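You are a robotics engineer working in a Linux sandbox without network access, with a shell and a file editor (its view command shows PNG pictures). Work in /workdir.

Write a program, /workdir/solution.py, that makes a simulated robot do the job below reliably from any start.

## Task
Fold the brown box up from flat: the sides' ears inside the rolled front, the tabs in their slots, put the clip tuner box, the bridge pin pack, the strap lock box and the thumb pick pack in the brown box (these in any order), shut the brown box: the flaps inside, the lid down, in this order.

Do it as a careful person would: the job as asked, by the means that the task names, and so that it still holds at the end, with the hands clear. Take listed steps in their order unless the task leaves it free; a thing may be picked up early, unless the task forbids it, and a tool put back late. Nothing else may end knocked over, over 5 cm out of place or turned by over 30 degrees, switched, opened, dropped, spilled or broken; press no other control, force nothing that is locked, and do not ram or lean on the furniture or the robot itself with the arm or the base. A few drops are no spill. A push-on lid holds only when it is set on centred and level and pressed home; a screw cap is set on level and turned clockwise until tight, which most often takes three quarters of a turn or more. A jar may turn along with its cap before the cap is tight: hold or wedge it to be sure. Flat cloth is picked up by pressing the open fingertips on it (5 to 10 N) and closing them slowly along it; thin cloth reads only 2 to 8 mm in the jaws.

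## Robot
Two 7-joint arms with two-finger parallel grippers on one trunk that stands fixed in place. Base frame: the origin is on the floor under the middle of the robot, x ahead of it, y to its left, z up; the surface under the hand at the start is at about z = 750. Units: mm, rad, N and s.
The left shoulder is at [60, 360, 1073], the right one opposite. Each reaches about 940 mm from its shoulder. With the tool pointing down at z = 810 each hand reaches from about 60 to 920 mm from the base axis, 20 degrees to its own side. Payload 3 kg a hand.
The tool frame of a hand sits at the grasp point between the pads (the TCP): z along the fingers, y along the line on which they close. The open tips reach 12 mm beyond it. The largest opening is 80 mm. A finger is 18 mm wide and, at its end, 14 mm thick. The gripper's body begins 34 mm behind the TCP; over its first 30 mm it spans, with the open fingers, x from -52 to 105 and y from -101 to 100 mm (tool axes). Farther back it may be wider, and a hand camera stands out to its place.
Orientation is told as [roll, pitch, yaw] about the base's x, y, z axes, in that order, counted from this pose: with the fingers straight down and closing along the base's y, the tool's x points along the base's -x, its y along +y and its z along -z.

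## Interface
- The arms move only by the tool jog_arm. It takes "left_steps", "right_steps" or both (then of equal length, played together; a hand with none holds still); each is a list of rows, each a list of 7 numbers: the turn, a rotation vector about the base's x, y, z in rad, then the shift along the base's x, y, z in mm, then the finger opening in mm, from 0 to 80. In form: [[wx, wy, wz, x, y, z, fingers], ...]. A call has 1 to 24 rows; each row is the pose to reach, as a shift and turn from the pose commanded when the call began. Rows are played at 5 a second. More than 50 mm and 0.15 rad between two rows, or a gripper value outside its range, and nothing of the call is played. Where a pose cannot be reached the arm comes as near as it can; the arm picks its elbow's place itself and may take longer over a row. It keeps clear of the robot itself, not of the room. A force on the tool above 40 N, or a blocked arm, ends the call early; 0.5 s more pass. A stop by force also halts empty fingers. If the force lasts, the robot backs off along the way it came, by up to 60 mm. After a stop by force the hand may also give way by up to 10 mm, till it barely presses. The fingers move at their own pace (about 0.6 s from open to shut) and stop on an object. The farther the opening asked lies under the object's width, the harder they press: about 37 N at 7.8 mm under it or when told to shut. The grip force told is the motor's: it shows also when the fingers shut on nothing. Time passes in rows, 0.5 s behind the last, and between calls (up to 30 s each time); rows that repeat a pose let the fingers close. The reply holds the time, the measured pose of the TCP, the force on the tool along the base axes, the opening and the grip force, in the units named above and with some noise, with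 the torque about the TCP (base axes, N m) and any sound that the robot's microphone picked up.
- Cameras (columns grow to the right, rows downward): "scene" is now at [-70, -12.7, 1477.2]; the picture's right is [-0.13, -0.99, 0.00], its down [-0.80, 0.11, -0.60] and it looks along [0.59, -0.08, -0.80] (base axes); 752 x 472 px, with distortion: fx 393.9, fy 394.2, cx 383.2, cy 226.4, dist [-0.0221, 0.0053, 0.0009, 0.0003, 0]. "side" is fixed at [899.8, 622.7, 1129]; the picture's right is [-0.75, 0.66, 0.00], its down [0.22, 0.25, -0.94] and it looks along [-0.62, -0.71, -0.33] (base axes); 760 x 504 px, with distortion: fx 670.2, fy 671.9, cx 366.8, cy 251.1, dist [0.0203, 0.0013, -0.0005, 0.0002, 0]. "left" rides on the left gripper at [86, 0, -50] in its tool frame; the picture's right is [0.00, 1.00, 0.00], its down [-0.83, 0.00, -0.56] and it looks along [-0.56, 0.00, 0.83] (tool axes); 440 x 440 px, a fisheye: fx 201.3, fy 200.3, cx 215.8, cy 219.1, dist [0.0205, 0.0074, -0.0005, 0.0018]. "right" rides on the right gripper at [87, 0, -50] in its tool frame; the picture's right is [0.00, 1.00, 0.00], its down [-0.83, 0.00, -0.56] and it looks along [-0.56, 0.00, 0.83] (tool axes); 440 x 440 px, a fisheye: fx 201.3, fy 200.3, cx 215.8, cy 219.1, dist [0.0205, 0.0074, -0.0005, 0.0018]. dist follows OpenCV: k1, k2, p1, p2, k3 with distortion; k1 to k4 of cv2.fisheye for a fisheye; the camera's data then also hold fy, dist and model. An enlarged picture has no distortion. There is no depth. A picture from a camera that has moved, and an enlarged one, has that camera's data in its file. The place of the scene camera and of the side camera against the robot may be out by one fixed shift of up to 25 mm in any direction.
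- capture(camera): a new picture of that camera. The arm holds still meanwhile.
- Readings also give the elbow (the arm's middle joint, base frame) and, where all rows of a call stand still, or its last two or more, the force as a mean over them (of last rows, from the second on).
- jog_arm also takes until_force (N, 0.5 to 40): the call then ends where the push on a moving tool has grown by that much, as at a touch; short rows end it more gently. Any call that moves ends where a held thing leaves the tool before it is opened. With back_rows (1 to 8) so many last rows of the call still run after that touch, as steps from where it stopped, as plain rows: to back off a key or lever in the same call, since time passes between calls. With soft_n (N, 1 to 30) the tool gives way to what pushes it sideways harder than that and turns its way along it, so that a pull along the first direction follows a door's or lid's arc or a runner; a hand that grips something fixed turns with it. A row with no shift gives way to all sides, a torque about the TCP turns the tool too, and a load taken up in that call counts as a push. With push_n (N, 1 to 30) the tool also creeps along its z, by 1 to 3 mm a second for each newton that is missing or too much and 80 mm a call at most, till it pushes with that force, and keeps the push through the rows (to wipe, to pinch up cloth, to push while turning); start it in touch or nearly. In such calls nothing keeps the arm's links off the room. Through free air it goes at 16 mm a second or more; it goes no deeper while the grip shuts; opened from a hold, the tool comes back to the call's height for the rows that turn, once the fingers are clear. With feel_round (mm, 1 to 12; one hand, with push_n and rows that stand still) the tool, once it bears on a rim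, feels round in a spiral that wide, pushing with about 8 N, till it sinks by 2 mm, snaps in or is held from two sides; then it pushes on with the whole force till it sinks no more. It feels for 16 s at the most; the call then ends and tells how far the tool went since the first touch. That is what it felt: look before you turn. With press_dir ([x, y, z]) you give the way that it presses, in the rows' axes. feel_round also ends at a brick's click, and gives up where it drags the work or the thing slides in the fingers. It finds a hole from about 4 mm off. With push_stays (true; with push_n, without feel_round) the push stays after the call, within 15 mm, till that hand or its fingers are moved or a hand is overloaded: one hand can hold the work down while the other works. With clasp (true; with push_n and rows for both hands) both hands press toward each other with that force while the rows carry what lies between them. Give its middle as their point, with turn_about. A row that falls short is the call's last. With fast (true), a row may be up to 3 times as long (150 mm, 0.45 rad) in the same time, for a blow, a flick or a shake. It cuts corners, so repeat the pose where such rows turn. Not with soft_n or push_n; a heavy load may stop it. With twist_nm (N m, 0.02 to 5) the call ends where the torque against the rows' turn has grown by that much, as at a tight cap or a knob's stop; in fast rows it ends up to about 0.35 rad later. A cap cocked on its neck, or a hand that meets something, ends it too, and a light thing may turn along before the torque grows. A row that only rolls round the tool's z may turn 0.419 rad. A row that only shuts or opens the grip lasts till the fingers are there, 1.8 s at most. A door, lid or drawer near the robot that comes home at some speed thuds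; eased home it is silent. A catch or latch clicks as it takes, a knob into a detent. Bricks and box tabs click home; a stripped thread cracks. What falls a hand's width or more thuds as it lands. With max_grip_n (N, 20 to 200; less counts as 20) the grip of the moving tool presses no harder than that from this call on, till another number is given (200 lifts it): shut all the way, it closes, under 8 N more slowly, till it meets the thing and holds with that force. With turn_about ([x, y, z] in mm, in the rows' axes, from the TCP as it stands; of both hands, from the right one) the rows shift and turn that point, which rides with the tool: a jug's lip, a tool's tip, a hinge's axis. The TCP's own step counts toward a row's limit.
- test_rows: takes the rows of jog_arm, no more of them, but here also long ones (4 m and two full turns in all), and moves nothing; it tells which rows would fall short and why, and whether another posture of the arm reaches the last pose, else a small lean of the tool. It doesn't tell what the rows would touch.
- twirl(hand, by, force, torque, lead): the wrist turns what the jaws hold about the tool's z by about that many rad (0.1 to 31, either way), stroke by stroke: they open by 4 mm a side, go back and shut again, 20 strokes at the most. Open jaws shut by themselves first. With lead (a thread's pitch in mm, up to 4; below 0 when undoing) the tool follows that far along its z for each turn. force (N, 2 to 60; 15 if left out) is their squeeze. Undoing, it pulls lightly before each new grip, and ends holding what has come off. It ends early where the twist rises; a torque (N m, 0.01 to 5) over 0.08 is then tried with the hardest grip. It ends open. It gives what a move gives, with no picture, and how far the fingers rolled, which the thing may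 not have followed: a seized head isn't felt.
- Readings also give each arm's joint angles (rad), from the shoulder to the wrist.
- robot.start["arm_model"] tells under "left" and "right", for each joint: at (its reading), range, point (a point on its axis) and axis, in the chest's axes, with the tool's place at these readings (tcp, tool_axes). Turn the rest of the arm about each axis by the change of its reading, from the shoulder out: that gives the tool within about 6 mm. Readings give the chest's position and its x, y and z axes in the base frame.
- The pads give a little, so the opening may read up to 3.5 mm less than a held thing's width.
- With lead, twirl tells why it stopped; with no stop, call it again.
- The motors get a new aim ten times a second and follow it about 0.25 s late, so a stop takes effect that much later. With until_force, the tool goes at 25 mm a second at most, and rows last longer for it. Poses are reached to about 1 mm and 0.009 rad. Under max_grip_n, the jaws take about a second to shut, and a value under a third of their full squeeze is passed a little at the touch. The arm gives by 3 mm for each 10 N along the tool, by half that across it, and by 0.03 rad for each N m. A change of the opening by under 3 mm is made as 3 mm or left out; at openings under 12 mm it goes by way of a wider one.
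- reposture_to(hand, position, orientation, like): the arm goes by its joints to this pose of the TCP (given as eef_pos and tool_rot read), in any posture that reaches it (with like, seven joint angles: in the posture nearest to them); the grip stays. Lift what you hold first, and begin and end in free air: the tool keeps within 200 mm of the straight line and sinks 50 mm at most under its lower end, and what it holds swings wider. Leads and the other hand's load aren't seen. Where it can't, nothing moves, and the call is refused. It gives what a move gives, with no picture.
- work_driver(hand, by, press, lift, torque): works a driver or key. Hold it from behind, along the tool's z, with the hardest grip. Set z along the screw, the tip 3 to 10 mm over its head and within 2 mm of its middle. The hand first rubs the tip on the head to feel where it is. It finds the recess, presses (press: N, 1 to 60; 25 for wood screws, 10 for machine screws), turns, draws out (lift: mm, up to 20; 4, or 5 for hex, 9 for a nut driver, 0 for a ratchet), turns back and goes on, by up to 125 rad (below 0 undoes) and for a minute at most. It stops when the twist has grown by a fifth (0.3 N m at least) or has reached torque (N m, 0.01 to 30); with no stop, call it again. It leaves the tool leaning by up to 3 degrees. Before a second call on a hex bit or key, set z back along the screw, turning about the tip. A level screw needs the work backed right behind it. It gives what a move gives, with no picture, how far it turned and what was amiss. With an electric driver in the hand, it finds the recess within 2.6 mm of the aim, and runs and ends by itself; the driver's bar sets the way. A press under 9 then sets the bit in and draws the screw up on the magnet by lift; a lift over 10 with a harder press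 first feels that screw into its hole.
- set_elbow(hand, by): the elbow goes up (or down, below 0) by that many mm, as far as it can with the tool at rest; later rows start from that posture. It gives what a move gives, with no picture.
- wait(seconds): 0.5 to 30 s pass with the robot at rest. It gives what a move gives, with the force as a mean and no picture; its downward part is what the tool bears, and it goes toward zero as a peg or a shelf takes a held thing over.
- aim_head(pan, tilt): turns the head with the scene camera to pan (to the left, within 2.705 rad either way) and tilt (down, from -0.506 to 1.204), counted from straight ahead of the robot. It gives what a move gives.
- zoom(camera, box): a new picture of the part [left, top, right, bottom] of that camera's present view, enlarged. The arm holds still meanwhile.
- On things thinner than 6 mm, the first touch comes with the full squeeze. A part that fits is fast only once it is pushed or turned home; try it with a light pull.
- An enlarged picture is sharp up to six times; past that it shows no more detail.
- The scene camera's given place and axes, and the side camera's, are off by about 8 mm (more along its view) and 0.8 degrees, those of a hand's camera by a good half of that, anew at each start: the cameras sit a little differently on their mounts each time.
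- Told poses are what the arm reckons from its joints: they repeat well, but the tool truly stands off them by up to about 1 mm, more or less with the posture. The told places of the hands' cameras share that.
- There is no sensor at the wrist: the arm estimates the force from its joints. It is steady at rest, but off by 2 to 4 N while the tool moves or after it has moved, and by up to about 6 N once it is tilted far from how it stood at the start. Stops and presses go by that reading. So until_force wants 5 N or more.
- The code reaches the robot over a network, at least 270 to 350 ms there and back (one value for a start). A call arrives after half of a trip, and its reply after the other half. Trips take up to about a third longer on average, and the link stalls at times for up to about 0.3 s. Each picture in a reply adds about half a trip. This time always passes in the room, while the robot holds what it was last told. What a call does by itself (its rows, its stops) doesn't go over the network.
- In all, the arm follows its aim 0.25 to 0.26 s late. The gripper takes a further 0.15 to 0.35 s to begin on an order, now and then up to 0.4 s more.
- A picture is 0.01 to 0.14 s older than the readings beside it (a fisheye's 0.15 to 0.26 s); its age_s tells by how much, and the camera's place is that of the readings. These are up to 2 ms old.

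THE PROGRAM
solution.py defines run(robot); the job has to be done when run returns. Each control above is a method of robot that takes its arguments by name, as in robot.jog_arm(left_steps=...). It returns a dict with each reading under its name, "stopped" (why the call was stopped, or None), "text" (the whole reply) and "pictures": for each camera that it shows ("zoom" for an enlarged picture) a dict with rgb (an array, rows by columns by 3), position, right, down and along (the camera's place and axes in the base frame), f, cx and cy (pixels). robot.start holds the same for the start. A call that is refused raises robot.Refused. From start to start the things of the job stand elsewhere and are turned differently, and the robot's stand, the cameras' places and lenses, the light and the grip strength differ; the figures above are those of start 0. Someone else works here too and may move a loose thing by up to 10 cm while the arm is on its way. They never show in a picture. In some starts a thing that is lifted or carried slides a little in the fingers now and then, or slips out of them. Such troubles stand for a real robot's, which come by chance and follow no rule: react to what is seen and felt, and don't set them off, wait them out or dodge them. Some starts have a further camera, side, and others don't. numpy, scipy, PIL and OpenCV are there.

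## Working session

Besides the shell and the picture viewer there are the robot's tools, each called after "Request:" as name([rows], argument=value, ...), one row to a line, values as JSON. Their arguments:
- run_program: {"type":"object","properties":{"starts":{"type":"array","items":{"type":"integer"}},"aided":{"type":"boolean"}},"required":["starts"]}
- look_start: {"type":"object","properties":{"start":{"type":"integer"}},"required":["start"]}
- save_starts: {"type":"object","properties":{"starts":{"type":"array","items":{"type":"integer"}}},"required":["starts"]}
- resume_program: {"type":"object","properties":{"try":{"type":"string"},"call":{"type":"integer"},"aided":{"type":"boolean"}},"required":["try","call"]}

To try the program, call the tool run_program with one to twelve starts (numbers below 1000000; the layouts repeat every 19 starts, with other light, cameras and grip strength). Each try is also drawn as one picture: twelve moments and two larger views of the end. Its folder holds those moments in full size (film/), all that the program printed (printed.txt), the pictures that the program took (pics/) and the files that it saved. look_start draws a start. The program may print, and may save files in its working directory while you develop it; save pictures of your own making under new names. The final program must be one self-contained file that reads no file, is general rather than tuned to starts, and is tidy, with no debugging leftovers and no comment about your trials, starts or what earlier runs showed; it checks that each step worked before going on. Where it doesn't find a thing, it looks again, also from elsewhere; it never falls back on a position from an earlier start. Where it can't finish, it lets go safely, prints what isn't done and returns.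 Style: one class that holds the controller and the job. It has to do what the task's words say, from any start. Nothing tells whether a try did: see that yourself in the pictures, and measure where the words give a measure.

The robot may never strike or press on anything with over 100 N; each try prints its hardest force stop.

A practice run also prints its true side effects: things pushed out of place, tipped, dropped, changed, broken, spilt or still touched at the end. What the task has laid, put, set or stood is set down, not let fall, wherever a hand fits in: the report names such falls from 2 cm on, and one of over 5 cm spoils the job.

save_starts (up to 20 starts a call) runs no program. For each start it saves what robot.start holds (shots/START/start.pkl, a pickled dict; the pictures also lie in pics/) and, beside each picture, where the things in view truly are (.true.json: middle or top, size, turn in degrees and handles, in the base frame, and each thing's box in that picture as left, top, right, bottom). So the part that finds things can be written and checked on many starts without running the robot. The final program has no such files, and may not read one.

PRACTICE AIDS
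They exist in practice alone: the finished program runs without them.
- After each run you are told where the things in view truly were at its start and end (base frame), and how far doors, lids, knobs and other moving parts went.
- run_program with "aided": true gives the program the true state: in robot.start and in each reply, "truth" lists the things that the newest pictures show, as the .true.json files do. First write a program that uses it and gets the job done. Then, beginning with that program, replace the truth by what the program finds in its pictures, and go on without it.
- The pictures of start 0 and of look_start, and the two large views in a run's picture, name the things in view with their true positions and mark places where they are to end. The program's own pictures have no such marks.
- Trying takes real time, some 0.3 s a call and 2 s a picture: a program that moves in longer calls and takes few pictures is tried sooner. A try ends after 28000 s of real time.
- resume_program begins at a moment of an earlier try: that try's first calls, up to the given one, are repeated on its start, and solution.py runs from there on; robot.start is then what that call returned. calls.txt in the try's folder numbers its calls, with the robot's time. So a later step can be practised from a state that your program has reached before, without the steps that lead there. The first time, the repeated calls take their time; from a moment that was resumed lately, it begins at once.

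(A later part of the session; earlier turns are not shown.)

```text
truly, at the end (base frame, mm): brown box middle [481.0, -44.0, 751.0], turned -44.0 degrees; clip tuner box middle [443.0, -52.0, 762.0], turned 136.0 degrees; brown box inside top [482.0, -43.0, 753.0], turned -44.0 degrees; bridge pin pack middle [489.0, -89.0, 761.0], turned 45.0 degrees; strap lock box middle [529.0, -31.0, 762.0], turned 135.0 degrees; thumb pick pack middle [483.0, 4.0, 761.0], turned -135.0 degrees; brown box wall top middle [419.0, -108.0, 802.0], turned to 84.2 degrees (shut 90.0, open 0.0); brown box right front ear middle [448.0, -135.0, 777.0], turned to 89.6 degrees (shut 90.0, open 0.0); brown box front wall middle [417.0, -110.0, 777.0], turned to 89.5 degrees (shut 90.0, open 0.0); brown box inner wall middle [422.0, -105.0, 777.0], turned to 94.9 degrees (shut 90.0, open 0.0); brown box lid flap middle [425.0, -102.0, 776.0], turned to 87.0 degrees (shut 90.0, open 0.0); brown box left front ear middle [391.0, -80.0, 777.0], turned to 89.6 degrees (shut 90.0, open 0.0); brown box lid middle [485.0, -40.0, 799.0], turned to 93.0 degrees (shut 90.0, open 0.0); brown box right side middle [531.0, -93.0, 777.0], turned to 89.9 degrees (shut 90.0, open 0.0); brown box right lid wing middle [530.0, -87.0, 779.0], turned to 89.8 degrees (shut 90.0, open 0.0); cross screwdriver middle [930.0, 89.0, 765.0], turned -142.0 degrees
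truly, parts that move: brown box right front ear turns from 90 (shut) to 0 (open) degrees: -0 at the start, -60.3 to 90 on the way, 89.6 at the end; brown box inner wall turns from 90 (shut) to 0 (open) degrees: 0 at the start, 0 to 104.6 on the way, 94.9 at the end; brown box wall top turns from 90 (shut) to 0 (open) degrees: -0 at the start, -0 to 96.2 on the way, 84.2 at the end; brown box front wall turns from 90 (shut) to 0 (open) degrees: -0 at the start, -0.1 to 90.5 on the way, 89.5 at the end; brown box left lid wing turns from 90 (shut) to 0 (open) degrees: 0 at the start, -0.1 to 165.5 on the way, 89.4 at the end; brown box right side turns from 90 (shut) to 0 (open) degrees: -0 at the start, -0 to 155.9 on the way, 89.9 at the end; brown box left front ear turns from 90 (shut) to 0 (open) degrees: -0 at the start, -60.7 to 153.7 on the way, 89.6 at the end; brown box lid turns from 90 (shut) to 0 (open) degrees: 0 at the start, -2.9 to 93 on the way, 93 at the end

start 93: the program ran to its end; ended at 747 s after 354 calls; force stops 0; side effects: none; picture: runs/099_start93/film.png
truly, at the start (base frame, mm): brown box middle [345.0, 21.0, 751.0], turned -21.0 degrees; clip tuner box middle [332.0, -248.0, 759.0], turned 35.0 degrees; brown box inside top [346.0, 23.0, 753.0], turned -21.0 degrees; bridge pin pack middle [295.0, 448.0, 758.0], turned -106.0 degrees; strap lock box middle [445.0, -291.0, 759.0], turned -102.0 degrees; thumb pick pack middle [387.0, 395.0, 758.0], turned -130.0 degrees; cross screwdriver middle [545.0, 320.0, 765.0], turned -97.0 degrees; largest hex key middle [626.0, 331.0, 765.0], turned to -0.0 degrees (shut 0.0, open 180.0); second hex key middle [632.0, 336.0, 765.0], turned to -0.0 degrees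 (shut 0.0, open 180.0); third hex key middle [637.0, 342.0, 765.0], turned to -0.0 degrees (shut 0.0, open 180.0); smallest hex key middle [641.0, 348.0, 765.0], turned to -0.0 degrees (shut 0.0, open 180.0); folding hex key set middle [635.0, 330.0, 761.0], turned -78.0 degrees; brown box lid flap middle [463.0, 335.0, 751.0], turned to 0.0 degrees (shut 90.0, open 0.0); brown box right lid wing middle [505.0, 208.0, 751.0], turned to -0.0 degrees (shut 90.0, open 0.0); microfibre cloth middle [637.0, -202.0, 753.0], its own corners [[502.0, -90.0, 753.0], [523.0, -328.0, 754.0], [764.0, -309.0, 753.0], [743.0, -71.0, 753.0]], 100% lying open; brown box lid middle [425.0, 235.0, 751.0], turned to -0.0 degrees (shut 90.0, open 0.0)
truly, at the end (base frame, mm): brown box middle [413.0, -52.0, 751.0], turned 0.0 degrees; clip tuner box middle [391.0, -85.0, 762.0], turned -1.0 degrees; brown box inside top [413.0, -50.0, 753.0], turned 0.0 degrees; bridge pin pack middle [295.0, 448.0, 758.0], turned -106.0 degrees; strap lock box middle [446.0, -297.0, 759.0], turned 180.0 degrees; thumb pick pack middle [384.0, 411.0, 758.0], turned -80.0 degrees; brown box wall top middle [413.0, -140.0, 802.0], turned to 88.6 degrees (shut 90.0, open 0.0); brown box lid flap middle [414.0, 272.0, 774.0], turned to 62.0 degrees (shut 90.0, open 0.0); brown box right front ear middle [453.0, -140.0, 777.0], turned to 89.6 degrees (shut 90.0, open 0.0); brown box front wall middle [413.0, -144.0, 777.0], turned to 89.4 degrees (shut 90.0, open 0.0); brown box inner wall middle [413.0, -136.0, 777.0], turned to 90.6 degrees (shut 90.0, open 0.0); cross screwdriver middle [545.0, 320.0, 765.0], turned -97.0 degrees; brown box left front ear middle [373.0, -140.0, 777.0], turned to 89.6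 degrees (shut 90.0, open 0.0); brown box right lid wing middle [479.0, 179.0, 774.0], turned to 89.7 degrees (shut 90.0, open 0.0); largest hex key middle [626.0, 331.0, 765.0], turned to -0.0 degrees (shut 0.0, open 180.0); brown box lid middle [414.0, 177.0, 755.0], turned to -1.4 degrees (shut 90.0, open 0.0)
truly, parts that move: largest hex key turns from 0 (shut) to 180 (open) degrees: -0 at the start, -0 to -0 on the way, -0 at the end; second hex key turns from 0 (shut) to 180 (open) degrees: -0 at the start, -0 to -0 on the way, -0 at the end; third hex key turns from 0 (shut) to 180 (open) degrees: -0 at the start, -0 to -0 on the way, -0 at the end; smallest hex key turns from 0 (shut) to 180 (open) degrees: -0 at the start, -0 to -0 on the way, -0 at the end; brown box lid flap turns from 90 (shut) to 0 (open) degrees: 0 at the start, -0.3 to 93.6 on the way, 62 at the end; brown box right lid wing turns from 90 (shut) to 0 (open) degrees: -0 at the start, -0.1 to 168.7 on the way, 89.7 at the end; brown box lid turns from 90 (shut) to 0 (open) degrees: -0 at the start, -3.3 to 9.3 on the way, -1.4 at the end; brown box right front ear turns from 90 (shut) to 0 (open) degrees: 0 at the start, -58.9 to 90.8 on the way, 89.6 at the end
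Trouble while trying to pack the thumb pick pack: out of reach of the left hand
Trouble while trying to pack the thumb pick pack: the thumb pick pack is not between the fingers
Trouble while trying to pack the thumb pick pack: out of reach of the left hand
Trouble while trying to pack the thumb pick pack: out of reach of the left hand
Not done: packing the goods, shutting the box (could not pack the thumb pick pack).
```

```bash
cd /workdir/fin && python3 show.py 99 67 78 -p NONE | cut -c1-260
```

```text
== 099_start67
 21.8 at(155,-70,17.8) err(-1.2,1.0,-0.3) q1.00 F2,4 
  edge 214.6 -0.0 work(375,-40) 4
MARK #11 survey
  park tpp from(159,333,9) to(196,400,-18) lean0
  spot tpp True 130 0.85 at(159,333,96) err(-0.2,0.6,-2.0) 
 70.5 at(155,-70,17.7) moved(0,0,-0.1) err(-1.1,1.1,-0.4) q0.99 F4,5 
  park slb from(-37,-250,-28) to(-39,-270,-18) lean0
  spot slb True 130 0.84 at(-35,-252,152) err(0.5,1.2,0.5) 
 100.9 at(155,-70,17.7) moved(-0,-0,0.0) err(-1.3,1.1,-0.3) q0.99 F3,6 
  skim 1.2
 119.0 at(144,-34,17.4) moved(1,-1,-0.4) err(-1.1,1.9,-0.7) q0.98 F3,16  r+0.0/15N
  contacts (-131.8, 120) (133.3, -30)
  ! 126.8 skim:1077 left hand out of reach, approached as far as the arm can: row 5 (row 5: the arm would meet the other arm; short by 61.0 mm and 0.052 rad)
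     l[-45 195 112] w0.0 F[0 0 1] q[-1.2  0.5  1.9  2.9 -0.8  0.8  0.1] r[140 -31  72] w0.0 F[-1  1  2] q[-1.5 -0.8  2.2  2.1  1.   0.8 -1.8]
  TROUBLE out of reach of the left hand
     l[-45 195 112] w0.0 F[0 0 1] q[-1.2  0.5  1.9  2.9 -0.8  0.8  0.1] r[140 -31  72] w0.0 F[-1  1  2] q[-1.5 -0.8  2.2  2.1  1.   0.8 -1.8]
  shot 1 trouble ba=0 li=-0 fs=-0 fw=0 ffe=0 fbe=0 nw=0 nbe=0 [ 1. -2.  1.] 1.0
  ! 132.3 go_home:825 left hand out of reach, approached as far as the arm can: row 1 (row 1: the arm would meet the other arm; short by 52.0 mm and 0.0 rad)
     l[-44 189 156] w0.0 F[-2  0  1] q[-1.3  0.7  2.1  2.9 -0.8  1.   0.1] r[141 -30 116] w0.0 F[-3  0  0] q[-1.4 -0.7  2.1  2.1  0.9  0.8 -1.8]
 137.2 at(144,-34,17.4) moved(-0,-0,-0.0) err(-1.3,1.9,-0.7) q1.01 F2,5 
  contacts (120.7, 280) (80.8, -162)
  skim 0.4 0.5
 159.6 at(91,-38,2.7) moved(-6,3,2.7) err(-0.8,1.1,-0.4) q0.97 F15,16  l-0.4/14N r-0.3/14N
  contacts (-131.8, 120) (80.8, -162)
  ! 173.9 skim:1084 stopped in row 4 (right hand): the force on the tool passed its limit at 40 N (the reading
     l[-140  118   11] w0.0 F[0 1 0] q[ 0.   0.5  0.9  2.7 -1.1  0.6  0.5] r[  88 -162   13] w0.0 F[-2  3  1] q[-1.6 -0.6  2.3  2.6  1.3  0.5 -2.1]
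  TROUBLE stopped in row 4 (right hand): the force on the tool passed its limit at 40 N (t
     l[-140  118   11] w0.0 F[0 1 0] q[ 0.   0.5  0.9  2.7 -1.1  0.6  0.5] r[  88 -162   13] w0.0 F[-2  3  1] q[-1.6 -0.6  2.3  2.6  1.3  0.5 -2.1]
  shot 2 trouble fr=-0 to=-0 in=0 ba=0 li=0 fs=0 ffe=0 ns=0 nw=0 nbe=0 [ 1. -1.  2.] 0.0
 183.1 at(91,-38,2.6) moved(0,0,-0.0) err(-0.7,1.3,-0.4) q0.98 F5,4 
  contacts (120.7, 280) (133.3, 10)
  skim 0.8 0.8
 206.9 at(91,-38,2.7) moved(-5,-0,2.7) err(-0.5,1.2,-0.4) q1.00 F14,12  l-0.3/14N r+0.1/11N
  contacts (120.7, 280) (133.3, 10)
  ! 220.0 skim:1084 stopped in row 4 (left hand): the force on the tool passed its limit at 40 N (the readings
     l[127 281  12] w0.0 F[0 2 1] q[-1.2  1.   1.2  2.6 -1.6  0.9 -0.2] r[141  10  12] w0.0 F[-4  0  2] q[-1.5 -0.8  2.3  2.2  1.1  0.7 -1.6]
  TROUBLE stopped in row 4 (left hand): the force on the tool passed its limit at 40 N (th
     l[127 281  12] w0.0 F[0 2 1] q[-1.2  1.   1.2  2.6 -1.6  0.9 -0.2] r[141  10  12] w0.0 F[-4  0  2] q[-1.5 -0.8  2.3  2.2  1.1  0.7 -1.6]
  shot 3 trouble ba=0 li=0 fl=0 fs=0 fw=0 ffe=0 fbe=0 [ 1. -1.  2.] 0.0
 228.3 at(91,-37,2.6) moved(-0,0,-0.0) err(-0.6,1.6,-0.4) q1.00 F3,5 
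  shot 4 end fr=-0 to=-0 in=0 li=0 fl=0 fs=0 fw=0 ffe=0 nfe=0 [ 1. -2.  2.] 0.0
END 237.1 63
== 099_start78
 21.4 at(170,-72,-16.2) err(0.5,2.3,-0.4) q0.98 F3,4 
  edge 317.3 -0.2 work(464,-79) 4
MARK #11 survey
  park ctb from(-18,-282,90) to(-5,-303,16) lean0
  spot ctb True 130 0.86 at(-18,-282,90) err(-0.2,1.6,-0.5) 
 67.7 at(170,-72,-16.3) moved(-0,-0,-0.0) err(0.1,2.2,-0.4) q0.98 F3,3 
  park tpp from(-202,296,-20) to(-199,328,-74) lean0
  spot tpp True 130 0.84 at(-203,295,70) err(1.5,0.2,1.0) 
 102.4 at(169,-72,-16.2) moved(-0,0,0.0) err(-0.1,2.2,-0.4) q0.97 F4,3 
  park slb from(144,-159,108) to(163,-202,106) lean0
  spot slb True 130 0.79 at(144,-161,108) err(-0.2,0.1,-0.5) 
 129.8 at(170,-72,-16.2) moved(0,-0,0.0) err(0.1,2.0,-0.4) q0.98 F2,3 
  TROUBLE stopped in row 2 (left hand): the force on the tool changed by as much as was as
     l[  0 373  34] w59.4 F[-1  0  2] q[-1.   1.1  1.2  2.1 -1.4  1.  -0.9] r[  91 -171  192] w79.9 F[-2  2 -1] q[-1.3 -0.5  1.6  2.4  0.6  0.8 -1.8]
  shot 1 trouble li=0 fl=0 [-0. -2.  1.] 0.0
 149.6 at(170,-72,-16.2) moved(-0,0,-0.0) err(0.1,2.2,-0.4) q0.99 F3,3 
  TROUBLE stopped in row 2 (left hand): the force on the tool changed by as much as was as
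     l[  1 373  34] w59.4 F[-2  1  3] q[-1.   1.   1.1  2.1 -1.3  0.9 -0.9] r[  92 -172  192] w79.9 F[-2  0  0] q[-1.4 -0.6  1.6  2.4  0.8  0.9 -1.9]
  shot 2 trouble li=0 fl=0 [-0. -2.  2.] 0.0
 170.0 at(170,-72,-16.2) moved(0,-0,-0.0) err(0.1,2.0,-0.4) q0.98 F4,4 
  TROUBLE stopped in row 3 (left hand): the force on the tool changed by as much as was as
     l[  0 373  33] w59.4 F[0 2 3] q[-1.   1.   1.1  2.1 -1.3  0.9 -0.9] r[  92 -172  192] w79.9 F[0 0 0] q[-1.4 -0.6  1.6  2.4  0.8  0.9 -1.9]
  shot 3 trouble li=0 fl=0 [-0. -2.  2.] 0.0
 189.3 at(170,-72,-16.3) moved(0,0,-0.0) err(0.1,2.1,-0.4) q0.98 F5,2 
  TROUBLE stopped in row 2 (left hand): the force on the tool changed by as much as was as
     l[  1 373  34] w59.4 F[1 2 4] q[-0.9  1.   1.1  2.1 -1.2  0.9 -1. ] r[  92 -171  192] w79.9 F[-1  0  1] q[-1.4 -0.5  1.6  2.4  0.7  0.9 -1.9]
  shot 4 trouble li=-0 fl=0 fw=0 [-0. -2.  2.] 0.0
 208.9 at(169,-72,-16.3) moved(-0,-0,-0.0) err(0.0,2.0,-0.4) q0.97 F5,3 
  TROUBLE stopped in row 3 (left hand): the force on the tool changed by as much as was as
     l[  0 373  34] w59.4 F[-2  3  3] q[-1.   1.1  1.2  2.1 -1.3  1.  -0.9] r[  92 -171  193] w79.9 F[-1  1  0] q[-1.3 -0.4  1.6  2.4  0.6  0.8 -1.8]
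  shot 5 trouble li=0 fl=0 fw=0 [-0. -2.  2.] 0.0
 228.9 at(170,-72,-16.2) moved(0,0,0.1) err(0.2,2.0,-0.4) q0.98 F5,3 
  TROUBLE stopped in row 3 (left hand): the force on the tool changed by as much as was as
     l[  0 373  33] w59.7 F[0 0 1] q[-1.   1.1  1.1  2.1 -1.3  0.9 -0.9] r[  91 -171  192] w79.9 F[-2 -1 -1] q[-1.4 -0.6  1.6  2.4  0.8  0.9 -1.9]
  shot 6 trouble li=0 fl=0 fw=0 [-0. -2.  2.] 0.0
 247.5 at(170,-72,-16.2) moved(-0,0,-0.0) err(0.2,2.1,-0.4) q0.98 F4,3 
  shot 7 end fr=0 to=-0 in=-0 li=0 fl=0 fs=0 ffe=0 nw=0 [-0. -2.  2.] 0.0
END 258.3 67
```

```bash
cd /workdir/fin && python3 show.py 99 81 93 -p NONE -g '^  (!|TROUB|park|spot|skim|contacts|edge|  )' | cut -c1-240
```

```text
== 099_start81
  edge 216.0 -0.2 work(376,-43) 4
  park slb from(154,-242,37) to(156,-267,16) lean0
  spot slb True 130 0.83 at(154,-243,37) err(1.4,0.9,0.0) 
  park ctb from(72,-292,29) to(227,-256,24) lean20
  spot ctb True 130 0.90 at(73,-293,120) err(-0.1,0.4,1.5) 
  skim 0.7
  contacts (71.3, 336) (131.8, -115)
  ! 124.4 skim:1084 stopped in row 4 (left hand): the force on the tool passed its limit at 40 N (the readings
     l[ 79 336  12] w0.0 F[1 1 0] q[-1.1  1.1  1.2  2.4 -1.5  1.  -0.7] r[ 139 -114   12] w0.0 F[-1 -1  3] q[-1.6 -0.6  2.2  2.6  1.3  0.5 -1.8]
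  TROUBLE stopped in row 4 (left hand): the force on the tool passed its limit at 40 N (th
     l[ 79 336  12] w0.0 F[1 1 0] q[-1.1  1.1  1.2  2.4 -1.5  1.  -0.7] r[ 139 -114   12] w0.0 F[-1 -1  3] q[-1.6 -0.6  2.2  2.6  1.3  0.5 -1.8]
  contacts (120.7, 280) (-133.3, 10)
  skim 0.4 0.7
  ! 289.6 enter:813 left hand out of reach, approached as far as the arm can: row 1 elbow left -55 -> [129.9, 378.2, 1391.1]
     l[-78 226  83] w60.0 F[1 1 0] q[-1.7  0.2  2.1  3.  -0.9  0.2  1.3] r[134  61  78] w0.0 F[-1 -1  0] q[-1.7 -1.1  2.   1.7  1.1  1.6  0. ]
  ! 464.9 latch:1307 stopped in row 4 (right hand): the held thing left the tool; the commanded pose is now the
     l[ 70 135 117] w29.8 F[-2 -1  2] q[-1.   0.8  1.3  2.5 -1.1  0.5 -0.3] r[  1 -72  40] w26.6 F[0 0 3] q[-1.5 -0.5  2.3  2.6  1.   0.4 -0.1]
  ! 472.8 press:1305 heard: click, click
  spot tpp True 130 0.79 at(45,479,95) err(2.4,0.7,4.5) 
  spot tpp True 80 0.88 at(-34,38,86) err(2.7,1.4,-0.5) 
  spot slb True 130 0.87 at(-1,-251,2) err(4.5,0.8,1.5) 
  spot tpp True 80 0.87 at(-35,37,85) err(1.5,0.4,-2.0) 
  spot slb True 80 0.75 at(24,43,2) err(3.0,1.4,3.5) 
  spot ctb True 130 0.85 at(66,-258,97) err(-1.1,3.5,0.0) 
  spot ctb True 80 0.82 at(-23,-33,-1) err(1.7,-0.3,-0.5) 
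  spot tpp True 80 0.86 at(-35,37,86) err(1.2,1.2,-0.5) 
  spot slb True 80 0.76 at(23,43,-4) err(1.7,2.2,-2.5) 
  park bpp from(-122,506,18) to(-46,529,22) lean20
  spot bpp True 130 0.86 at(-122,507,18) err(1.5,1.0,0.0) 
  spot bpp True 130 0.83 at(-46,526,23) err(2.8,-1.6,-0.5) 
  ! 688.2 carry:1401 left hand out of reach, approached as far as the arm can: row 1 (row 1: the arm would meet the robot's body; short by 76.0 mm and 0.157 rad)
     l[-45 522 108] w53.1 F[1 1 1] q[-2.3  1.1  1.6  2.8 -1.4  1.2 -0.6] r[  40 -280  191] w80.0 F[ 1 -1  1] q[-1.1 -0.7  1.2  2.7  0.8  0.9 -2.1]
  TROUBLE out of reach of the left hand
     l[-45 522 108] w53.1 F[1 1 1] q[-2.3  1.1  1.6  2.8 -1.4  1.2 -0.6] r[  40 -280  191] w80.0 F[ 1 -1  1] q[-1.1 -0.7  1.2  2.7  0.8  0.9 -2.1]
  spot bpp True 130 0.83 at(-43,523,24) err(2.5,-2.2,1.0) 
  ! 716.8 carry:1401 left hand out of reach, approached as far as the arm can: row 1 (row 1: the arm would meet the robot's body; short by 71.0 mm and 0.14 rad)
     l[-42 515 108] w53.1 F[0 1 0] q[-2.2  1.1  1.6  2.8 -1.4  1.2 -0.6] r[  40 -281  192] w80.0 F[-1  0  3] q[-1.1 -0.7  1.2  2.7  0.9  0.9 -2.1]
  TROUBLE out of reach of the left hand
     l[-42 515 108] w53.1 F[0 1 0] q[-2.2  1.1  1.6  2.8 -1.4  1.2 -0.6] r[  40 -281  192] w80.0 F[-1  0  3] q[-1.1 -0.7  1.2  2.7  0.9  0.9 -2.1]
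  spot bpp True 130 0.84 at(-43,518,24) err(1.6,-0.9,-1.0) 
  ! 747.7 carry:1401 left hand out of reach, approached as far as the arm can: row 1 (row 1: the arm would meet the robot's body; short by 77.0 mm and 0.157 rad)
     l[-43 517 109] w53.1 F[-2  0  0] q[-2.2  1.2  1.6  2.8 -1.5  1.3 -0.6] r[  40 -280  192] w80.0 F[1 0 1] q[-1.1 -0.7  1.3  2.7  0.9  0.9 -2.1]
  TROUBLE out of reach of the left hand
     l[-43 517 109] w53.1 F[-2  0  0] q[-2.2  1.2  1.6  2.8 -1.5  1.3 -0.6] r[  40 -280  192] w80.0 F[1 0 1] q[-1.1 -0.7  1.3  2.7  0.9  0.9 -2.1]
  spot bpp True 130 0.83 at(-42,515,26) err(1.6,-0.9,0.5) 
  ! 777.1 carry:1401 left hand out of reach, approached as far as the arm can: row 1 (row 1: the arm would meet the robot's body; short by 77.0 mm and 0.157 rad)
     l[-41 514 110] w53.1 F[2 2 0] q[-2.2  1.   1.6  2.8 -1.4  1.1 -0.6] r[  40 -280  191] w80.0 F[ 1 -1  3] q[-1.1 -0.7  1.3  2.7  0.9  1.  -2.1]
  TROUBLE out of reach of the left hand
     l[-41 514 110] w53.1 F[2 2 0] q[-2.2  1.   1.6  2.8 -1.4  1.1 -0.6] r[  40 -280  191] w80.0 F[ 1 -1  3] q[-1.1 -0.7  1.3  2.7  0.9  1.  -2.1]
== 099_start93
  edge 216.2 -0.0 work(376,-44) 4
  park slb from(201,-258,99) to(206,-263,20) lean0
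  spot slb True 130 0.85 at(202,-258,99) err(-0.9,0.9,0.0) 
  park ctb from(80,-257,55) to(145,-297,30) lean8
  spot ctb True 130 0.88 at(82,-257,55) err(-0.9,0.4,-0.5) 
  skim 0.7
  contacts (71.3, 336) (131.8, -115)
  skim 0.2 0.9
  contacts (120.7, 280) (-133.3, 10)
  skim 0.7 1.0
  ! 295.7 enter:813 left hand out of reach, approached as far as the arm can: row 1 elbow left -55 -> [131.0, 370.1, 1391.8]
     l[-79 225  82] w59.8 F[-1  0  2] q[-1.6  0.1  2.1  3.  -0.9  0.2  1.4] r[133  62  78] w0.0 F[0 0 1] q[-1.6 -1.1  2.   1.7  1.1  1.6 -0. ]
  ! 480.4 press:1305 heard: click, click
  spot ctb True 130 0.85 at(-35,-254,11) err(1.1,0.4,0.5) 
  spot ctb True 80 0.88 at(-23,-32,0) err(-0.4,0.4,1.0) 
  spot tpp True 130 0.85 at(-29,448,51) err(1.2,0.2,1.0) 
  ! 609.4 carry:1401 left hand out of reach, approached as far as the arm can: row 1 (row 1: the arm would meet the robot's body; short by 67.0 mm and 0.105 rad)
     l[-29 446 109] w47.9 F[ 0 -1  2] q[-2.   1.1  1.6  2.8 -1.4  1.2  0.1] r[  41 -280  192] w80.0 F[ 0 -2  0] q[-1.1 -0.7  1.2  2.7  0.8  0.9 -2.1]
  TROUBLE out of reach of the left hand
     l[-29 446 109] w47.9 F[ 0 -1  2] q[-2.   1.1  1.6  2.8 -1.4  1.2  0.1] r[  41 -280  192] w80.0 F[ 0 -2  0] q[-1.1 -0.7  1.2  2.7  0.8  0.9 -2.1]
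  spot tpp True 130 0.84 at(-26,447,50) err(1.5,0.5,-1.5) 
  TROUBLE the thumb pick pack is not between the fingers
     l[-27 447  19] w0.0 F[-1 -1  1] q[-1.7  0.9  1.2  2.7 -1.6  0.8  0.2] r[  40 -280  192] w80.0 F[1 0 0] q[-1.1 -0.7  1.3  2.7  0.8  0.9 -2.1]
  park tpp from(-84,454,-40) to(-30,467,10) lean16
  ! 652.2 pick:1372 left hand out of reach, approached as far as the arm can: row 1 elbow left -55 -> [93.1, 482.9, 1374.1]
     l[-84 454  80] w80.0 F[-2 -1  2] q[-2.   0.4  1.7  2.9 -0.9  0.7 -0.1] r[  40 -280  192] w80.0 F[ 0  0 -1] q[-1.1 -0.7  1.3  2.7  0.9  0.9 -2.1]
  spot tpp True 130 0.85 at(-81,455,50) err(0.6,0.3,-1.5) 
  spot tpp True 130 0.82 at(-30,467,101) err(1.4,1.4,0.5) 
  ! 688.5 carry:1401 left hand out of reach, approached as far as the arm can: row 1 (row 1: the arm would meet the robot's body; short by 70.0 mm and 0.035 rad)
     l[-31 465 109] w47.9 F[0 0 1] q[-2.   1.2  1.6  2.8 -1.5  1.2  0.9] r[  41 -280  191] w80.0 F[1 0 0] q[-1.1 -0.7  1.3  2.7  0.9  0.9 -2.1]
  TROUBLE out of reach of the left hand
     l[-31 465 109] w47.9 F[0 0 1] q[-2.   1.2  1.6  2.8 -1.5  1.2  0.9] r[  41 -280  191] w80.0 F[1 0 0] q[-1.1 -0.7  1.3  2.7  0.9  0.9 -2.1]
  spot tpp True 130 0.82 at(-29,467,101) err(3.6,2.3,0.5) 
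  ! 721.1 carry:1401 left hand out of reach, approached as far as the arm can: row 1 (row 1: the arm would meet the robot's body; short by 69.0 mm and 0.035 rad)
     l[-29 464 108] w47.9 F[-1 -1  1] q[-2.   1.1  1.6  2.8 -1.4  1.1  0.9] r[  40 -281  192] w80.0 F[2 0 0] q[-1.2 -0.7  1.3  2.7  0.9  1.  -2.1]
  TROUBLE out of reach of the left hand
     l[-29 464 108] w47.9 F[-1 -1  1] q[-2.   1.1  1.6  2.8 -1.4  1.1  0.9] r[  40 -281  192] w80.0 F[2 0 0] q[-1.2 -0.7  1.3  2.7  0.9  1.  -2.1]
```

```bash
cd /workdir/fin && for s in 69 88 91 89 86 84 66 92; do python3 show.py 99 $s -p NONE | awk '/bring the blank/{print; exit} {print}' | grep -v -E '^     l|shot|spot|TROUBLE' | cut -c1-170; done
```

```text
== 099_start69
 21.9 at(154,-61,22.0) err(-0.0,0.9,-0.3) q0.97 F2,2 
  edge 265.9 -0.3 work(426,-74) 4
MARK #11 survey
  park slb from(-77,-254,13) to(-73,-251,-22) lean0
 70.7 at(154,-61,22.1) moved(0,0,0.1) err(0.1,1.0,-0.2) q0.95 F3,3 
  park ctb from(-149,-227,-31) to(-29,-301,-21) lean4
 100.1 at(154,-61,22.0) moved(-0,-0,-0.1) err(-0.2,0.9,-0.2) q0.95 F2,4 
  contacts (-120.7, 192) (133.3, 10)
  ! 108.2 skim:1077 left hand out of reach, approached as far as the arm can: row 4 (row 4: the arm would meet the other arm; short by 25.0 mm and 0.035 rad)
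 117.9 at(154,-61,22.1) moved(0,-0,0.1) err(-0.2,0.8,-0.2) q0.94 F3,3 
  contacts (-131.8, 120) (133.3, -30)
  ! 126.9 skim:1077 left hand out of reach, approached as far as the arm can: row 4 (row 4: the arm would meet the other arm; short by 30.0 mm and 0.035 rad)
 137.5 at(154,-61,22.0) moved(0,-0,-0.0) err(-0.2,0.8,-0.2) q0.96 F2,3 
  contacts (-120.7, 235) (133.3, 10)
  ! 146.6 skim:1077 left hand out of reach, approached as far as the arm can: row 4 (row 4: the arm would meet the other arm; short by 30.0 mm and 0.052 rad)
 157.7 at(154,-61,22.0) moved(-0,0,-0.0) err(-0.4,0.9,-0.3) q0.96 F2,3 
  contacts (120.7, 280) (131.8, -115)
  skim 0.9 0.4
 181.0 at(82,-75,4.6) moved(-8,-1,4.6) err(0.5,1.4,-0.6) q0.94 F12,12  l-0.3/12N r-0.7/12N
  contacts (-131.8, 120) (80.8, -162)
  skim 1.2 -0.0
 203.2 at(91,-76,0.5) moved(1,-1,0.5) err(0.3,1.3,0.3) q0.96 F3,10  r-0.7/9N #88 bring the blank to the
== 099_start88
 24.1 at(154,-62,21.8) err(-0.5,-0.1,-0.3) q0.98 F3,2 
  edge 265.6 -0.0 work(426,-75) 4
MARK #11 survey
  park slb from(-77,-254,13) to(-76,-260,-22) lean0
 69.3 at(154,-62,21.8) moved(-0,0,0.1) err(-0.5,0.1,-0.2) q0.98 F2,2 
  park ctb from(-149,-226,-29) to(-20,-282,-18) lean4
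 99.7 at(154,-62,21.8) moved(0,-0,-0.0) err(-0.5,-0.0,-0.2) q0.98 F4,2 
  contacts (-120.7, 192) (133.3, 10)
  ! 109.0 skim:1077 left hand out of reach, approached as far as the arm can: row 4 (row 4: the arm would meet the other arm; short by 26.0 mm and 0.035 rad)
 119.6 at(154,-62,21.9) moved(0,0,0.0) err(-0.5,-0.0,-0.1) q0.98 F4,2 
  contacts (-131.8, 120) (133.3, -30)
  ! 127.8 skim:1077 left hand out of reach, approached as far as the arm can: row 4 (row 4: the arm would meet the other arm; short by 30.0 mm and 0.035 rad)
 138.3 at(154,-62,21.9) moved(-0,0,0.0) err(-0.5,0.0,-0.1) q0.98 F3,3 
  contacts (-120.7, 235) (133.3, 10)
  ! 148.6 skim:1077 left hand out of reach, approached as far as the arm can: row 4 (row 4: the arm would meet the other arm; short by 28.0 mm and 0.052 rad)
 160.5 at(154,-62,21.8) moved(-0,0,-0.0) err(-0.6,0.1,-0.2) q0.98 F4,2 
  contacts (120.7, 280) (80.8, -162)
  skim 0.3 -1.0
 186.4 at(93,-73,3.8) moved(3,1,3.8) err(0.9,-0.2,-0.2) q0.95 F15,17  l-0.3/14N r-2.8/17N
  contacts (-131.8, 120) (133.3, -30)
  skim 0.4 1.3
 209.1 at(92,-73,1.3) moved(2,0,1.3) err(1.1,0.1,0.3) q0.94 F4,13  r+0.0/12N #88 bring the blank to the
== 099_start91
 26.2 at(162,-46,13.0) err(1.0,0.3,-0.3) q0.98 F2,4 
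  edge 366.2 -0.3 work(466,-54) 4
MARK #11 survey
  park ctb from(-139,-188,85) to(-148,-233,-13) lean0
 76.6 at(162,-47,13.0) moved(-0,-0,0.0) err(1.0,0.3,-0.3) q0.99 F3,4 
  contacts (-71.3, 336) (133.3, 10)
  ! 89.2 skim:1084 stopped in row 4 (left hand): the force on the tool passed its limit at 40 N (the readings
 101.3 at(163,-47,12.3) moved(1,-1,-0.7) err(0.4,1.0,0.0) q0.99 F3,4 
  contacts (-120.7, 192) (133.3, 10)
  ! 110.2 skim:1077 left hand out of reach, approached as far as the arm can: row 4 (row 4: the arm would meet the other arm; short by 17.0 mm and 0.017 rad)
 123.0 at(163,-47,12.3) moved(-0,0,-0.0) err(0.4,1.0,-0.0) q0.99 F3,2 
  contacts (-120.7, 235) (133.3, 10)
  ! 132.6 skim:1077 left hand out of reach, approached as far as the arm can: row 4 (row 4: the arm would meet the other arm; short by 25.0 mm and 0.017 rad)
 141.8 at(163,-47,12.3) moved(0,0,-0.0) err(0.5,1.2,-0.0) q0.98 F2,4 
  contacts (-120.7, 280) (133.3, 10)
  skim 0.1 0.3
 166.9 at(92,-53,0.4) moved(2,1,0.4) err(1.4,0.1,0.1) q0.98 F3,8  r-0.3/8N #70 bring the blank to the
== 099_start89
 23.1 at(168,-2,-15.8) err(0.2,0.6,0.1) q0.99 F4,2 
  edge 316.3 -0.1 work(464,-70) 4
MARK #11 survey
  park ctb from(15,-283,79) to(39,-353,16) lean0
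 67.5 at(168,-2,-15.8) moved(-0,0,-0.0) err(0.0,0.7,0.1) q0.99 F3,3 
  park tpp from(-168,207,-26) to(-178,271,-74) lean0
 98.5 at(168,-3,-15.8) moved(0,-0,-0.0) err(0.1,0.5,0.1) q0.99 F3,2 
  park slb from(151,-304,-19) to(153,-311,16) lean0
 129.5 at(168,-3,-15.8) moved(0,-0,0.0) err(0.3,0.3,0.1) q0.99 F3,3 
  skim 1.0
 150.3 at(141,-101,-15.3) moved(0,2,0.5) err(0.4,1.2,0.6) q0.99 F12,2  l+0.3/12N
  contacts (120.7, 280) (80.8, -162)
  ! 162.5 skim:1084 stopped in row 4 (right hand): the force on the tool passed its limit at 40 N (the reading
 171.9 at(141,-101,-15.3) moved(0,-0,-0.0) err(0.6,0.9,0.6) q0.98 F2,2 
  contacts (120.7, 280) (131.8, -115)
  ! 185.1 skim:1084 stopped in row 4 (right hand): the force on the tool passed its limit at 40 N (the reading
 195.3 at(139,-100,-15.9) moved(-2,1,-0.6) err(0.9,0.5,0.0) q0.98 F4,2 
  contacts (120.7, 280) (133.3, -70)
  skim 0.6 0.6
 220.5 at(92,-97,-0.1) moved(2,-4,-0.1) err(1.1,0.8,-0.2) q0.98 F10,10  l+0.3/10N r-0.5/9N #96 bring the blank to the
== 099_start86
 24.4 at(155,-71,17.8) err(0.2,0.4,-0.3) q0.98 F1,4 
  edge 216.1 -0.0 work(376,-50) 4
MARK #11 survey
  park tpp from(157,332,6) to(165,368,-18) lean0
 69.2 at(155,-71,17.7) moved(0,-0,-0.0) err(0.4,0.3,-0.3) q1.01 F2,2 
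  park slb from(-37,-250,-28) to(-36,-261,-18) lean0
 103.6 at(155,-70,17.7) moved(-0,0,0.0) err(0.0,0.6,-0.3) q0.98 F1,3 
  park ctb from(-168,-199,-15) to(103,-253,-8) lean28
 137.9 at(155,-71,17.8) moved(0,-0,0.0) err(0.1,0.5,-0.3) q0.96 F1,4 
  contacts (-131.8, 120) (133.3, -70)
  skim 0.7 0.4
 161.2 at(96,-78,0.8) moved(1,2,0.8) err(0.5,0.2,-0.2) q0.96 F18,11  r-0.3/10N #66 bring the blank to the
== 099_start84
 21.6 at(120,-165,6.2) err(0.8,0.0,0.3) q0.94 F2,2 
  edge 365.5 0.1 work(466,-107) 4
MARK #11 survey
  skim -0.0
 55.3 at(113,-107,6.3) moved(-0,-2,0.1) err(0.1,0.9,0.4) q0.93 F3,13  r-0.2/12N
  contacts (71.3, 336) (80.8, -162)
  skim 0.9 0.9
 81.0 at(91,-105,0.3) moved(1,3,0.3) err(0.7,0.5,0.4) q0.89 F13,9  l-0.3/12N r-0.3/8N #36 bring the blank to the
== 099_start66
 23.7 at(136,-52,-10.5) err(-0.0,1.0,0.4) q0.98 F2,2 
  edge 466.3 -0.1 work(566,-48) 4
MARK #11 survey
  contacts (71.3, 336) (80.8, -162)
  skim 0.7 1.0
 62.8 at(92,-51,-0.2) moved(2,-4,-0.2) err(-0.4,1.5,-0.4) q0.96 F4,10  l+1.5/4N r-0.3/9N #25 bring the blank to the
== 099_start92
 23.9 at(139,-4,9.0) err(1.2,-0.2,-0.3) q0.98 F2,2 
  edge 273.3 -44.3 work(485,-37) 4
MARK #11 survey
  park bpp from(55,393,56) to(-22,431,35) lean-8
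 74.0 at(139,-4,9.0) moved(-0,0,-0.0) err(1.2,-0.1,-0.3) q0.98 F2,3 
  park tpp from(143,310,8) to(153,130,9) lean-16
  ! 103.4 go_home:825 left hand out of reach, approached as far as the arm can: row 3 (row 3: the arm is stretched; short by 22.0 mm and 0.087 rad)
 108.0 at(139,-4,9.0) moved(0,-0,0.1) err(1.2,-0.2,-0.2) q0.98 F2,3 
  contacts (71.3, 336) (80.8, -162)
  skim 1.1 0.6
 132.4 at(94,26,0.2) moved(4,2,0.2) err(1.4,0.5,-0.1) q0.96 F11,11  l-0.4/10N r+0.4/9N
  park ctb from(-31,-281,121) to(185,-216,90) lean0
 161.1 at(94,26,0.2) moved(-0,-0,0.0) err(1.4,0.5,-0.0) q0.97 F2,3 
  skim 1.6
 180.7 at(96,-33,0.3) moved(1,1,0.1) err(2.0,0.5,0.1) q0.97 F10,2  l-0.3/10N #73 bring the blank to the
```

```bash
cd /workdir/fin && python3 show.py 99 88 -p 'trouble|end' | awk '/bring the blank/{f=1} f{print}' | cut -c1-230; cat t11.py; grep -n -A22 'def skim' ../fin_095/job.py
```

```text
 209.1 at(92,-73,1.3) moved(2,0,1.3) err(1.1,0.1,0.3) q0.94 F4,13  r+0.0/12N #88 bring the blank to the
 231.9 at(93,-73,1.3) moved(2,-0,-0.0) err(1.0,-0.3,0.3) ns=36 q0.96 F23,6  l-0.3/22N #98 near side 44
  ! 250.2 go_home:825 elbow left -55 -> [-59.9, 202.3, 1333.1]
     l[-82 239 140] w80.0 F[1 2 2] q[-0.5 -0.7  1.3  2.8  1.   0.8 -0.1] r[ -33 -191  191] w80.0 F[ 0 -1  0] q[-0.7 -0.7  1.1  2.8  0.8  0.9 -1.9]
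 257.3 at(156,-70,2.1) moved(-4,2,0.8) err(0.1,-0.3,0.1) q0.95 F4,1  #109 push the blank back
 283.2 at(156,-71,1.9) moved(1,-1,-0.2) err(0.8,-0.8,-0.1) fs=17 q0.90 F21,6  l-0.2/20N #121 far side 16
 305.7 at(155,-71,2.0) moved(-1,0,0.1) err(0.0,0.4,0.0) fs=48 q0.97 F6,21  r-0.2/21N #132 far side 50
 334.9 at(158,-72,2.3) moved(2,-1,0.3) err(0.3,0.1,0.3) fw=19/18 q0.94 F23,5  l+0.1/21N #144 far wing 18
  ! 346.0 enter:813 left hand out of reach, approached as far as the arm can: row 1 elbow left -55 -> [161.0, 361.9, 1382.8]
     l[-78 225  82] w59.9 F[1 1 2] q[-1.   0.2  1.4  2.9 -0.9  0.3  1.3] r[134  62  80] w0.0 F[0 1 0] q[-1.8 -1.1  2.1  1.6  1.1  1.6 -0. ]
 361.7 at(153,-73,1.5) moved(-4,-1,-0.8) err(-3.2,-0.9,-0.5) nw=20 q0.67 F39,4  l+0.5/30N #156 near wing 18
 402.8 at(156,-67,1.6) moved(3,6,0.1) err(-2.3,5.0,-0.4) fw=94/92 nw=90 q0.67 F26,21  l-0.1/24N r-0.0/20N #173 near wing and
 459.5 at(152,-70,3.1) moved(-4,-3,1.5) err(-2.5,3.2,-0.9) fs=24/37 ffe=-28/1 ns=83 q0.62 F24,26  l-1.3/24N r-1.0/25N
 494.4 at(151,-67,4.0) moved(-1,3,0.9) err(-2.4,4.9,-1.0) fs=77/83 ns=83 q0.67 F14,28  r-0.8/21N #206 near side and
 526.0 at(152,-67,4.2) moved(1,-0,0.2) err(-1.6,4.8,0.2) ffe=84/80 nfe=83/89 q0.78 F22,2  l-0.1/19N #216 near front ea
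  ! 538.5 pin_down:1140 stopped in row 7 (right hand): the force on the tool passed its limit at 41 N (the reading
     l[ 66 270  30] w2.6 F[-1  2  2] q[-1.2  1.2  1.1  2.5 -1.5  0.6 -0.4] r[   1 -127   22] w39.8 F[-1  2  9] q[-1.6 -0.7  2.1  2.6  1.7  0.8 -2.5]
  TROUBLE stopped in row 7 (right hand): the force on the tool passed its limit at 41 N (t
     l[ 66 270  30] w2.6 F[-1  2  2] q[-1.2  1.2  1.1  2.5 -1.5  0.6 -0.4] r[   1 -127   22] w39.8 F[-1  2  9] q[-1.6 -0.7  2.1  2.6  1.7  0.8 -2.5]
  shot 4 trouble fr=1 to=2 in=1 li=-1 fl=0 fw=88 ffe=80 ns=82 nw=90 nfe=89 [ 2. -5.  4.] 0.0
 548.0 at(153,-75,4.3) moved(1,-8,0.1) err(-0.5,0.5,-0.7) fr=7/0 q0.83 F5,10 
  ! 560.2 tilt_over_front:1266 stopped in row 2 (right hand): the force on the tool passed its limit at 43 N (the reading
     l[ 63 268  36] w2.6 F[0 2 4] q[-1.2  1.1  1.1  2.5 -1.5  0.5 -0.4] r[   0 -128   22] w40.0 F[-1  0  4] q[-1.6 -0.7  2.1  2.6  1.7  0.9 -2.6]
  TROUBLE stopped in row 2 (right hand): the force on the tool passed its limit at 43 N (t
     l[ 63 268  36] w2.6 F[0 2 4] q[-1.2  1.1  1.1  2.5 -1.5  0.5 -0.4] r[   0 -128   22] w40.0 F[-1  0  4] q[-1.6 -0.7  2.1  2.6  1.7  0.9 -2.6]
  shot 5 trouble fr=-0 to=2 in=2 li=-0 fl=0 fs=81 fw=87 ffe=80 nw=89 nfe=89 [-1. -0.  5.] 1.0
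 570.8 at(152,-78,4.2) moved(-1,-2,-0.1) err(-0.2,0.3,0.2) fr=8/-0 q0.75 F10,37  r-2.8/35N
 598.7 at(154,-79,4.2) moved(2,-1,0.0) err(-0.6,0.4,0.2) fr=20/16 q0.85 F7,31  r-2.7/30N #255 front 18
  ! 632.6 press:1305 heard: click, click
 644.6 at(155,-64,4.6) moved(2,-2,0.4) err(2.2,-0.8,0.6) fr=90/89 to=90/89 in=90/90 q0.84 F4,7  #275 roll the front in 52,5
 680.3 at(159,-71,0.2) moved(-1,-1,0.2) err(1.6,-1.1,-0.8) fbe=85 nbe=86 q0.83 F4,4  #292 near back ear
  shot 6 flap fr=90 to=88 in=92 li=-2 fl=0 fs=89 fw=90 ffe=90 ns=89 nfe=90 [ -1. -13.  66.] 0.0
  flap True [2.  1.7 5.9]
 719.9 at(174,-71,0.0) moved(-0,-0,0.0) err(2.7,0.4,-0.0) fl=57/62 q0.72 F4,7  #312 flap 62
  spot bpp True 130 0.85 at(-33,459,104) err(4.9,-0.2,1.5) 
  spot bpp True 80 0.91 at(37,-28,92) err(5.7,-3.1,1.5) 
 749.4 at(174,-73,-0.1) moved(0,-2,-0.1) err(2.8,-1.5,-0.1) q0.74 F4,2  #328 pack the bridge pin pa
  spot tpp True 130 0.87 at(47,451,159) err(-0.6,-3.2,-1.0) 
  spot bpp True 80 0.91 at(37,-26,92) err(5.8,-2.5,1.5) 
  spot tpp True 80 0.84 at(-35,38,92) err(2.3,1.0,1.5) 
 779.5 at(174,-72,0.0) moved(-0,1,0.1) err(2.7,-1.0,-0.0) q0.66 F4,2  #345 pack the thumb pick pa
  spot slb True 130 0.72 at(3,-261,2) err(-1.0,0.4,1.5) 
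  spot bpp True 80 0.88 at(35,-28,92) err(3.2,-1.5,1.5) 
  spot tpp True 80 0.85 at(-36,38,89) err(-0.3,1.0,-1.5) 
  spot slb True 80 0.80 at(31,43,-1) err(3.7,1.0,-0.5) 
 811.6 at(174,-72,0.0) moved(-0,0,0.0) err(2.6,-1.6,0.0) q0.74 F4,3  #362 pack the strap lock bo
  spot ctb True 130 0.83 at(61,-259,97) err(-0.5,2.4,-1.5) 
  spot ctb True 80 0.71 at(-26,-35,1) err(-0.9,-0.6,0.5) 
  spot bpp True 80 0.83 at(33,-30,91) err(2.1,-0.6,1.5) 
  spot tpp True 80 0.85 at(-36,35,90) err(0.6,0.4,-1.0) 
  spot slb True 80 0.79 at(30,40,1) err(2.1,0.9,2.5) 
 841.5 at(174,-74,0.3) moved(0,-2,0.2) err(2.7,-1.0,0.3) q0.72 F4,6  #379 pack the clip tuner bo
 880.5 at(175,-72,-1.1) moved(1,2,-1.4) err(-0.3,0.9,-1.1) ba=27 q0.85 F5,5  #395 raise the lid 30
 918.6 at(179,-71,-0.2) moved(4,2,0.9) err(2.8,2.3,0.8) ba=93 li=79/94 fl=89/85 q0.98 F11,5  #416 swing the lid over 90,
 923.7 at(179,-71,-1.0) moved(0,-1,-0.8) err(2.9,1.8,-0.0) ba=91/88 li=78/94 fl=87 q0.92 F3,2 
 944.3 at(180,-70,-0.8) moved(1,1,0.2) err(2.4,1.6,0.2) li=78/95 q0.85 F7,2 
 947.8 at(180,-70,-1.2) moved(-0,0,-0.4) err(2.0,1.6,-0.2) ba=92/88 li=83/95 fl=89 q0.87 F4,2 
 966.6 at(180,-71,-0.9) moved(1,-0,0.3) err(2.5,1.5,0.1) li=83/95 q0.96 F4,3 
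 970.0 at(179,-70,-1.2) moved(-1,0,-0.4) err(1.6,1.6,-0.2) ba=92/88 li=80/95 fl=89 q0.90 F3,3 
 990.0 at(180,-69,-1.2) moved(1,1,0.0) err(2.7,1.8,0.8) li=80/95 q0.83 F4,3 
 993.7 at(180,-69,-1.6) moved(-1,1,-0.4) err(2.2,2.3,0.4) ba=92/88 li=78/95 fl=87 q0.88 F2,2 
  shot 7 end fr=89 to=88 in=92 li=95 fl=85 fs=90 ffe=90 nfe=90 [-2. -2.  3.] 0.0
END 1009.0 155
from t10 import *
for d,s in S.items():
    V=views(d); p=lying_on(V[::2],s['box']); j=BoxPacker.__new__(BoxPacker); j.__dict__.update(s); j.overlying=p; j.work=s['work']=work_place(frame_at(j.box,0,min([0,*room_behind(j.box,p)])),j.edge)
    o=[]
    for i in range(5):
        if j.overhangs(): break
        sh=j.shift()
        if sh: j.box=frame_at(j.box,0,sh); o.append(f'along{sh:.0f}')
        else: j.box=slide_plan(j.box,j.edge)[0][-1]; o.append('side')
        o.append('(%.0f,%.0f)'%(place_in(j.edge,j.box)[0],j.box['y']))
    print(d,len(p),round(min(room_behind(s['box'],p),default=999)),*o,'work y',round(s['work']['y']))
375:    def skim(self, fingers):
376-        """Lowers fingertips beside the blank; gives the heights to ask for that keep them just clear of the bench."""
377-        self.travel({hand: [finger(50)] for hand, finger in fingers.items()})
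378-        for _ in range(2):
379-            self.move({hand: [finger(6)] for hand, finger in fingers.items()}, 5, until_force=8)
380-            blocked = [hand for hand in fingers if hand in (self.reading['stopped'] or '')]
381-            if not blocked:
382-                self.move({hand: [finger(z) for z in (3, 1.5, 1.5, 1.5)] for hand, finger in fingers.items()})
383-                blocked = [hand for hand in fingers if self.height(hand) > 3.5]
384-                break
385-        if blocked:
386-            self.bumps += [self.aims[hand][0] for hand in blocked]
387-            raise RuntimeError('a finger came down on something')
388-        return {hand: 2.3 - self.height(hand) for hand in fingers}
389-
390-    def push_to_edge(self):
391-        self.clear_way()
392-        if self.shift():
393-            self.push_along(self.shift())
394-        else:
395-            self.push_sideways()
396-
397-    def push_sideways(self):
```

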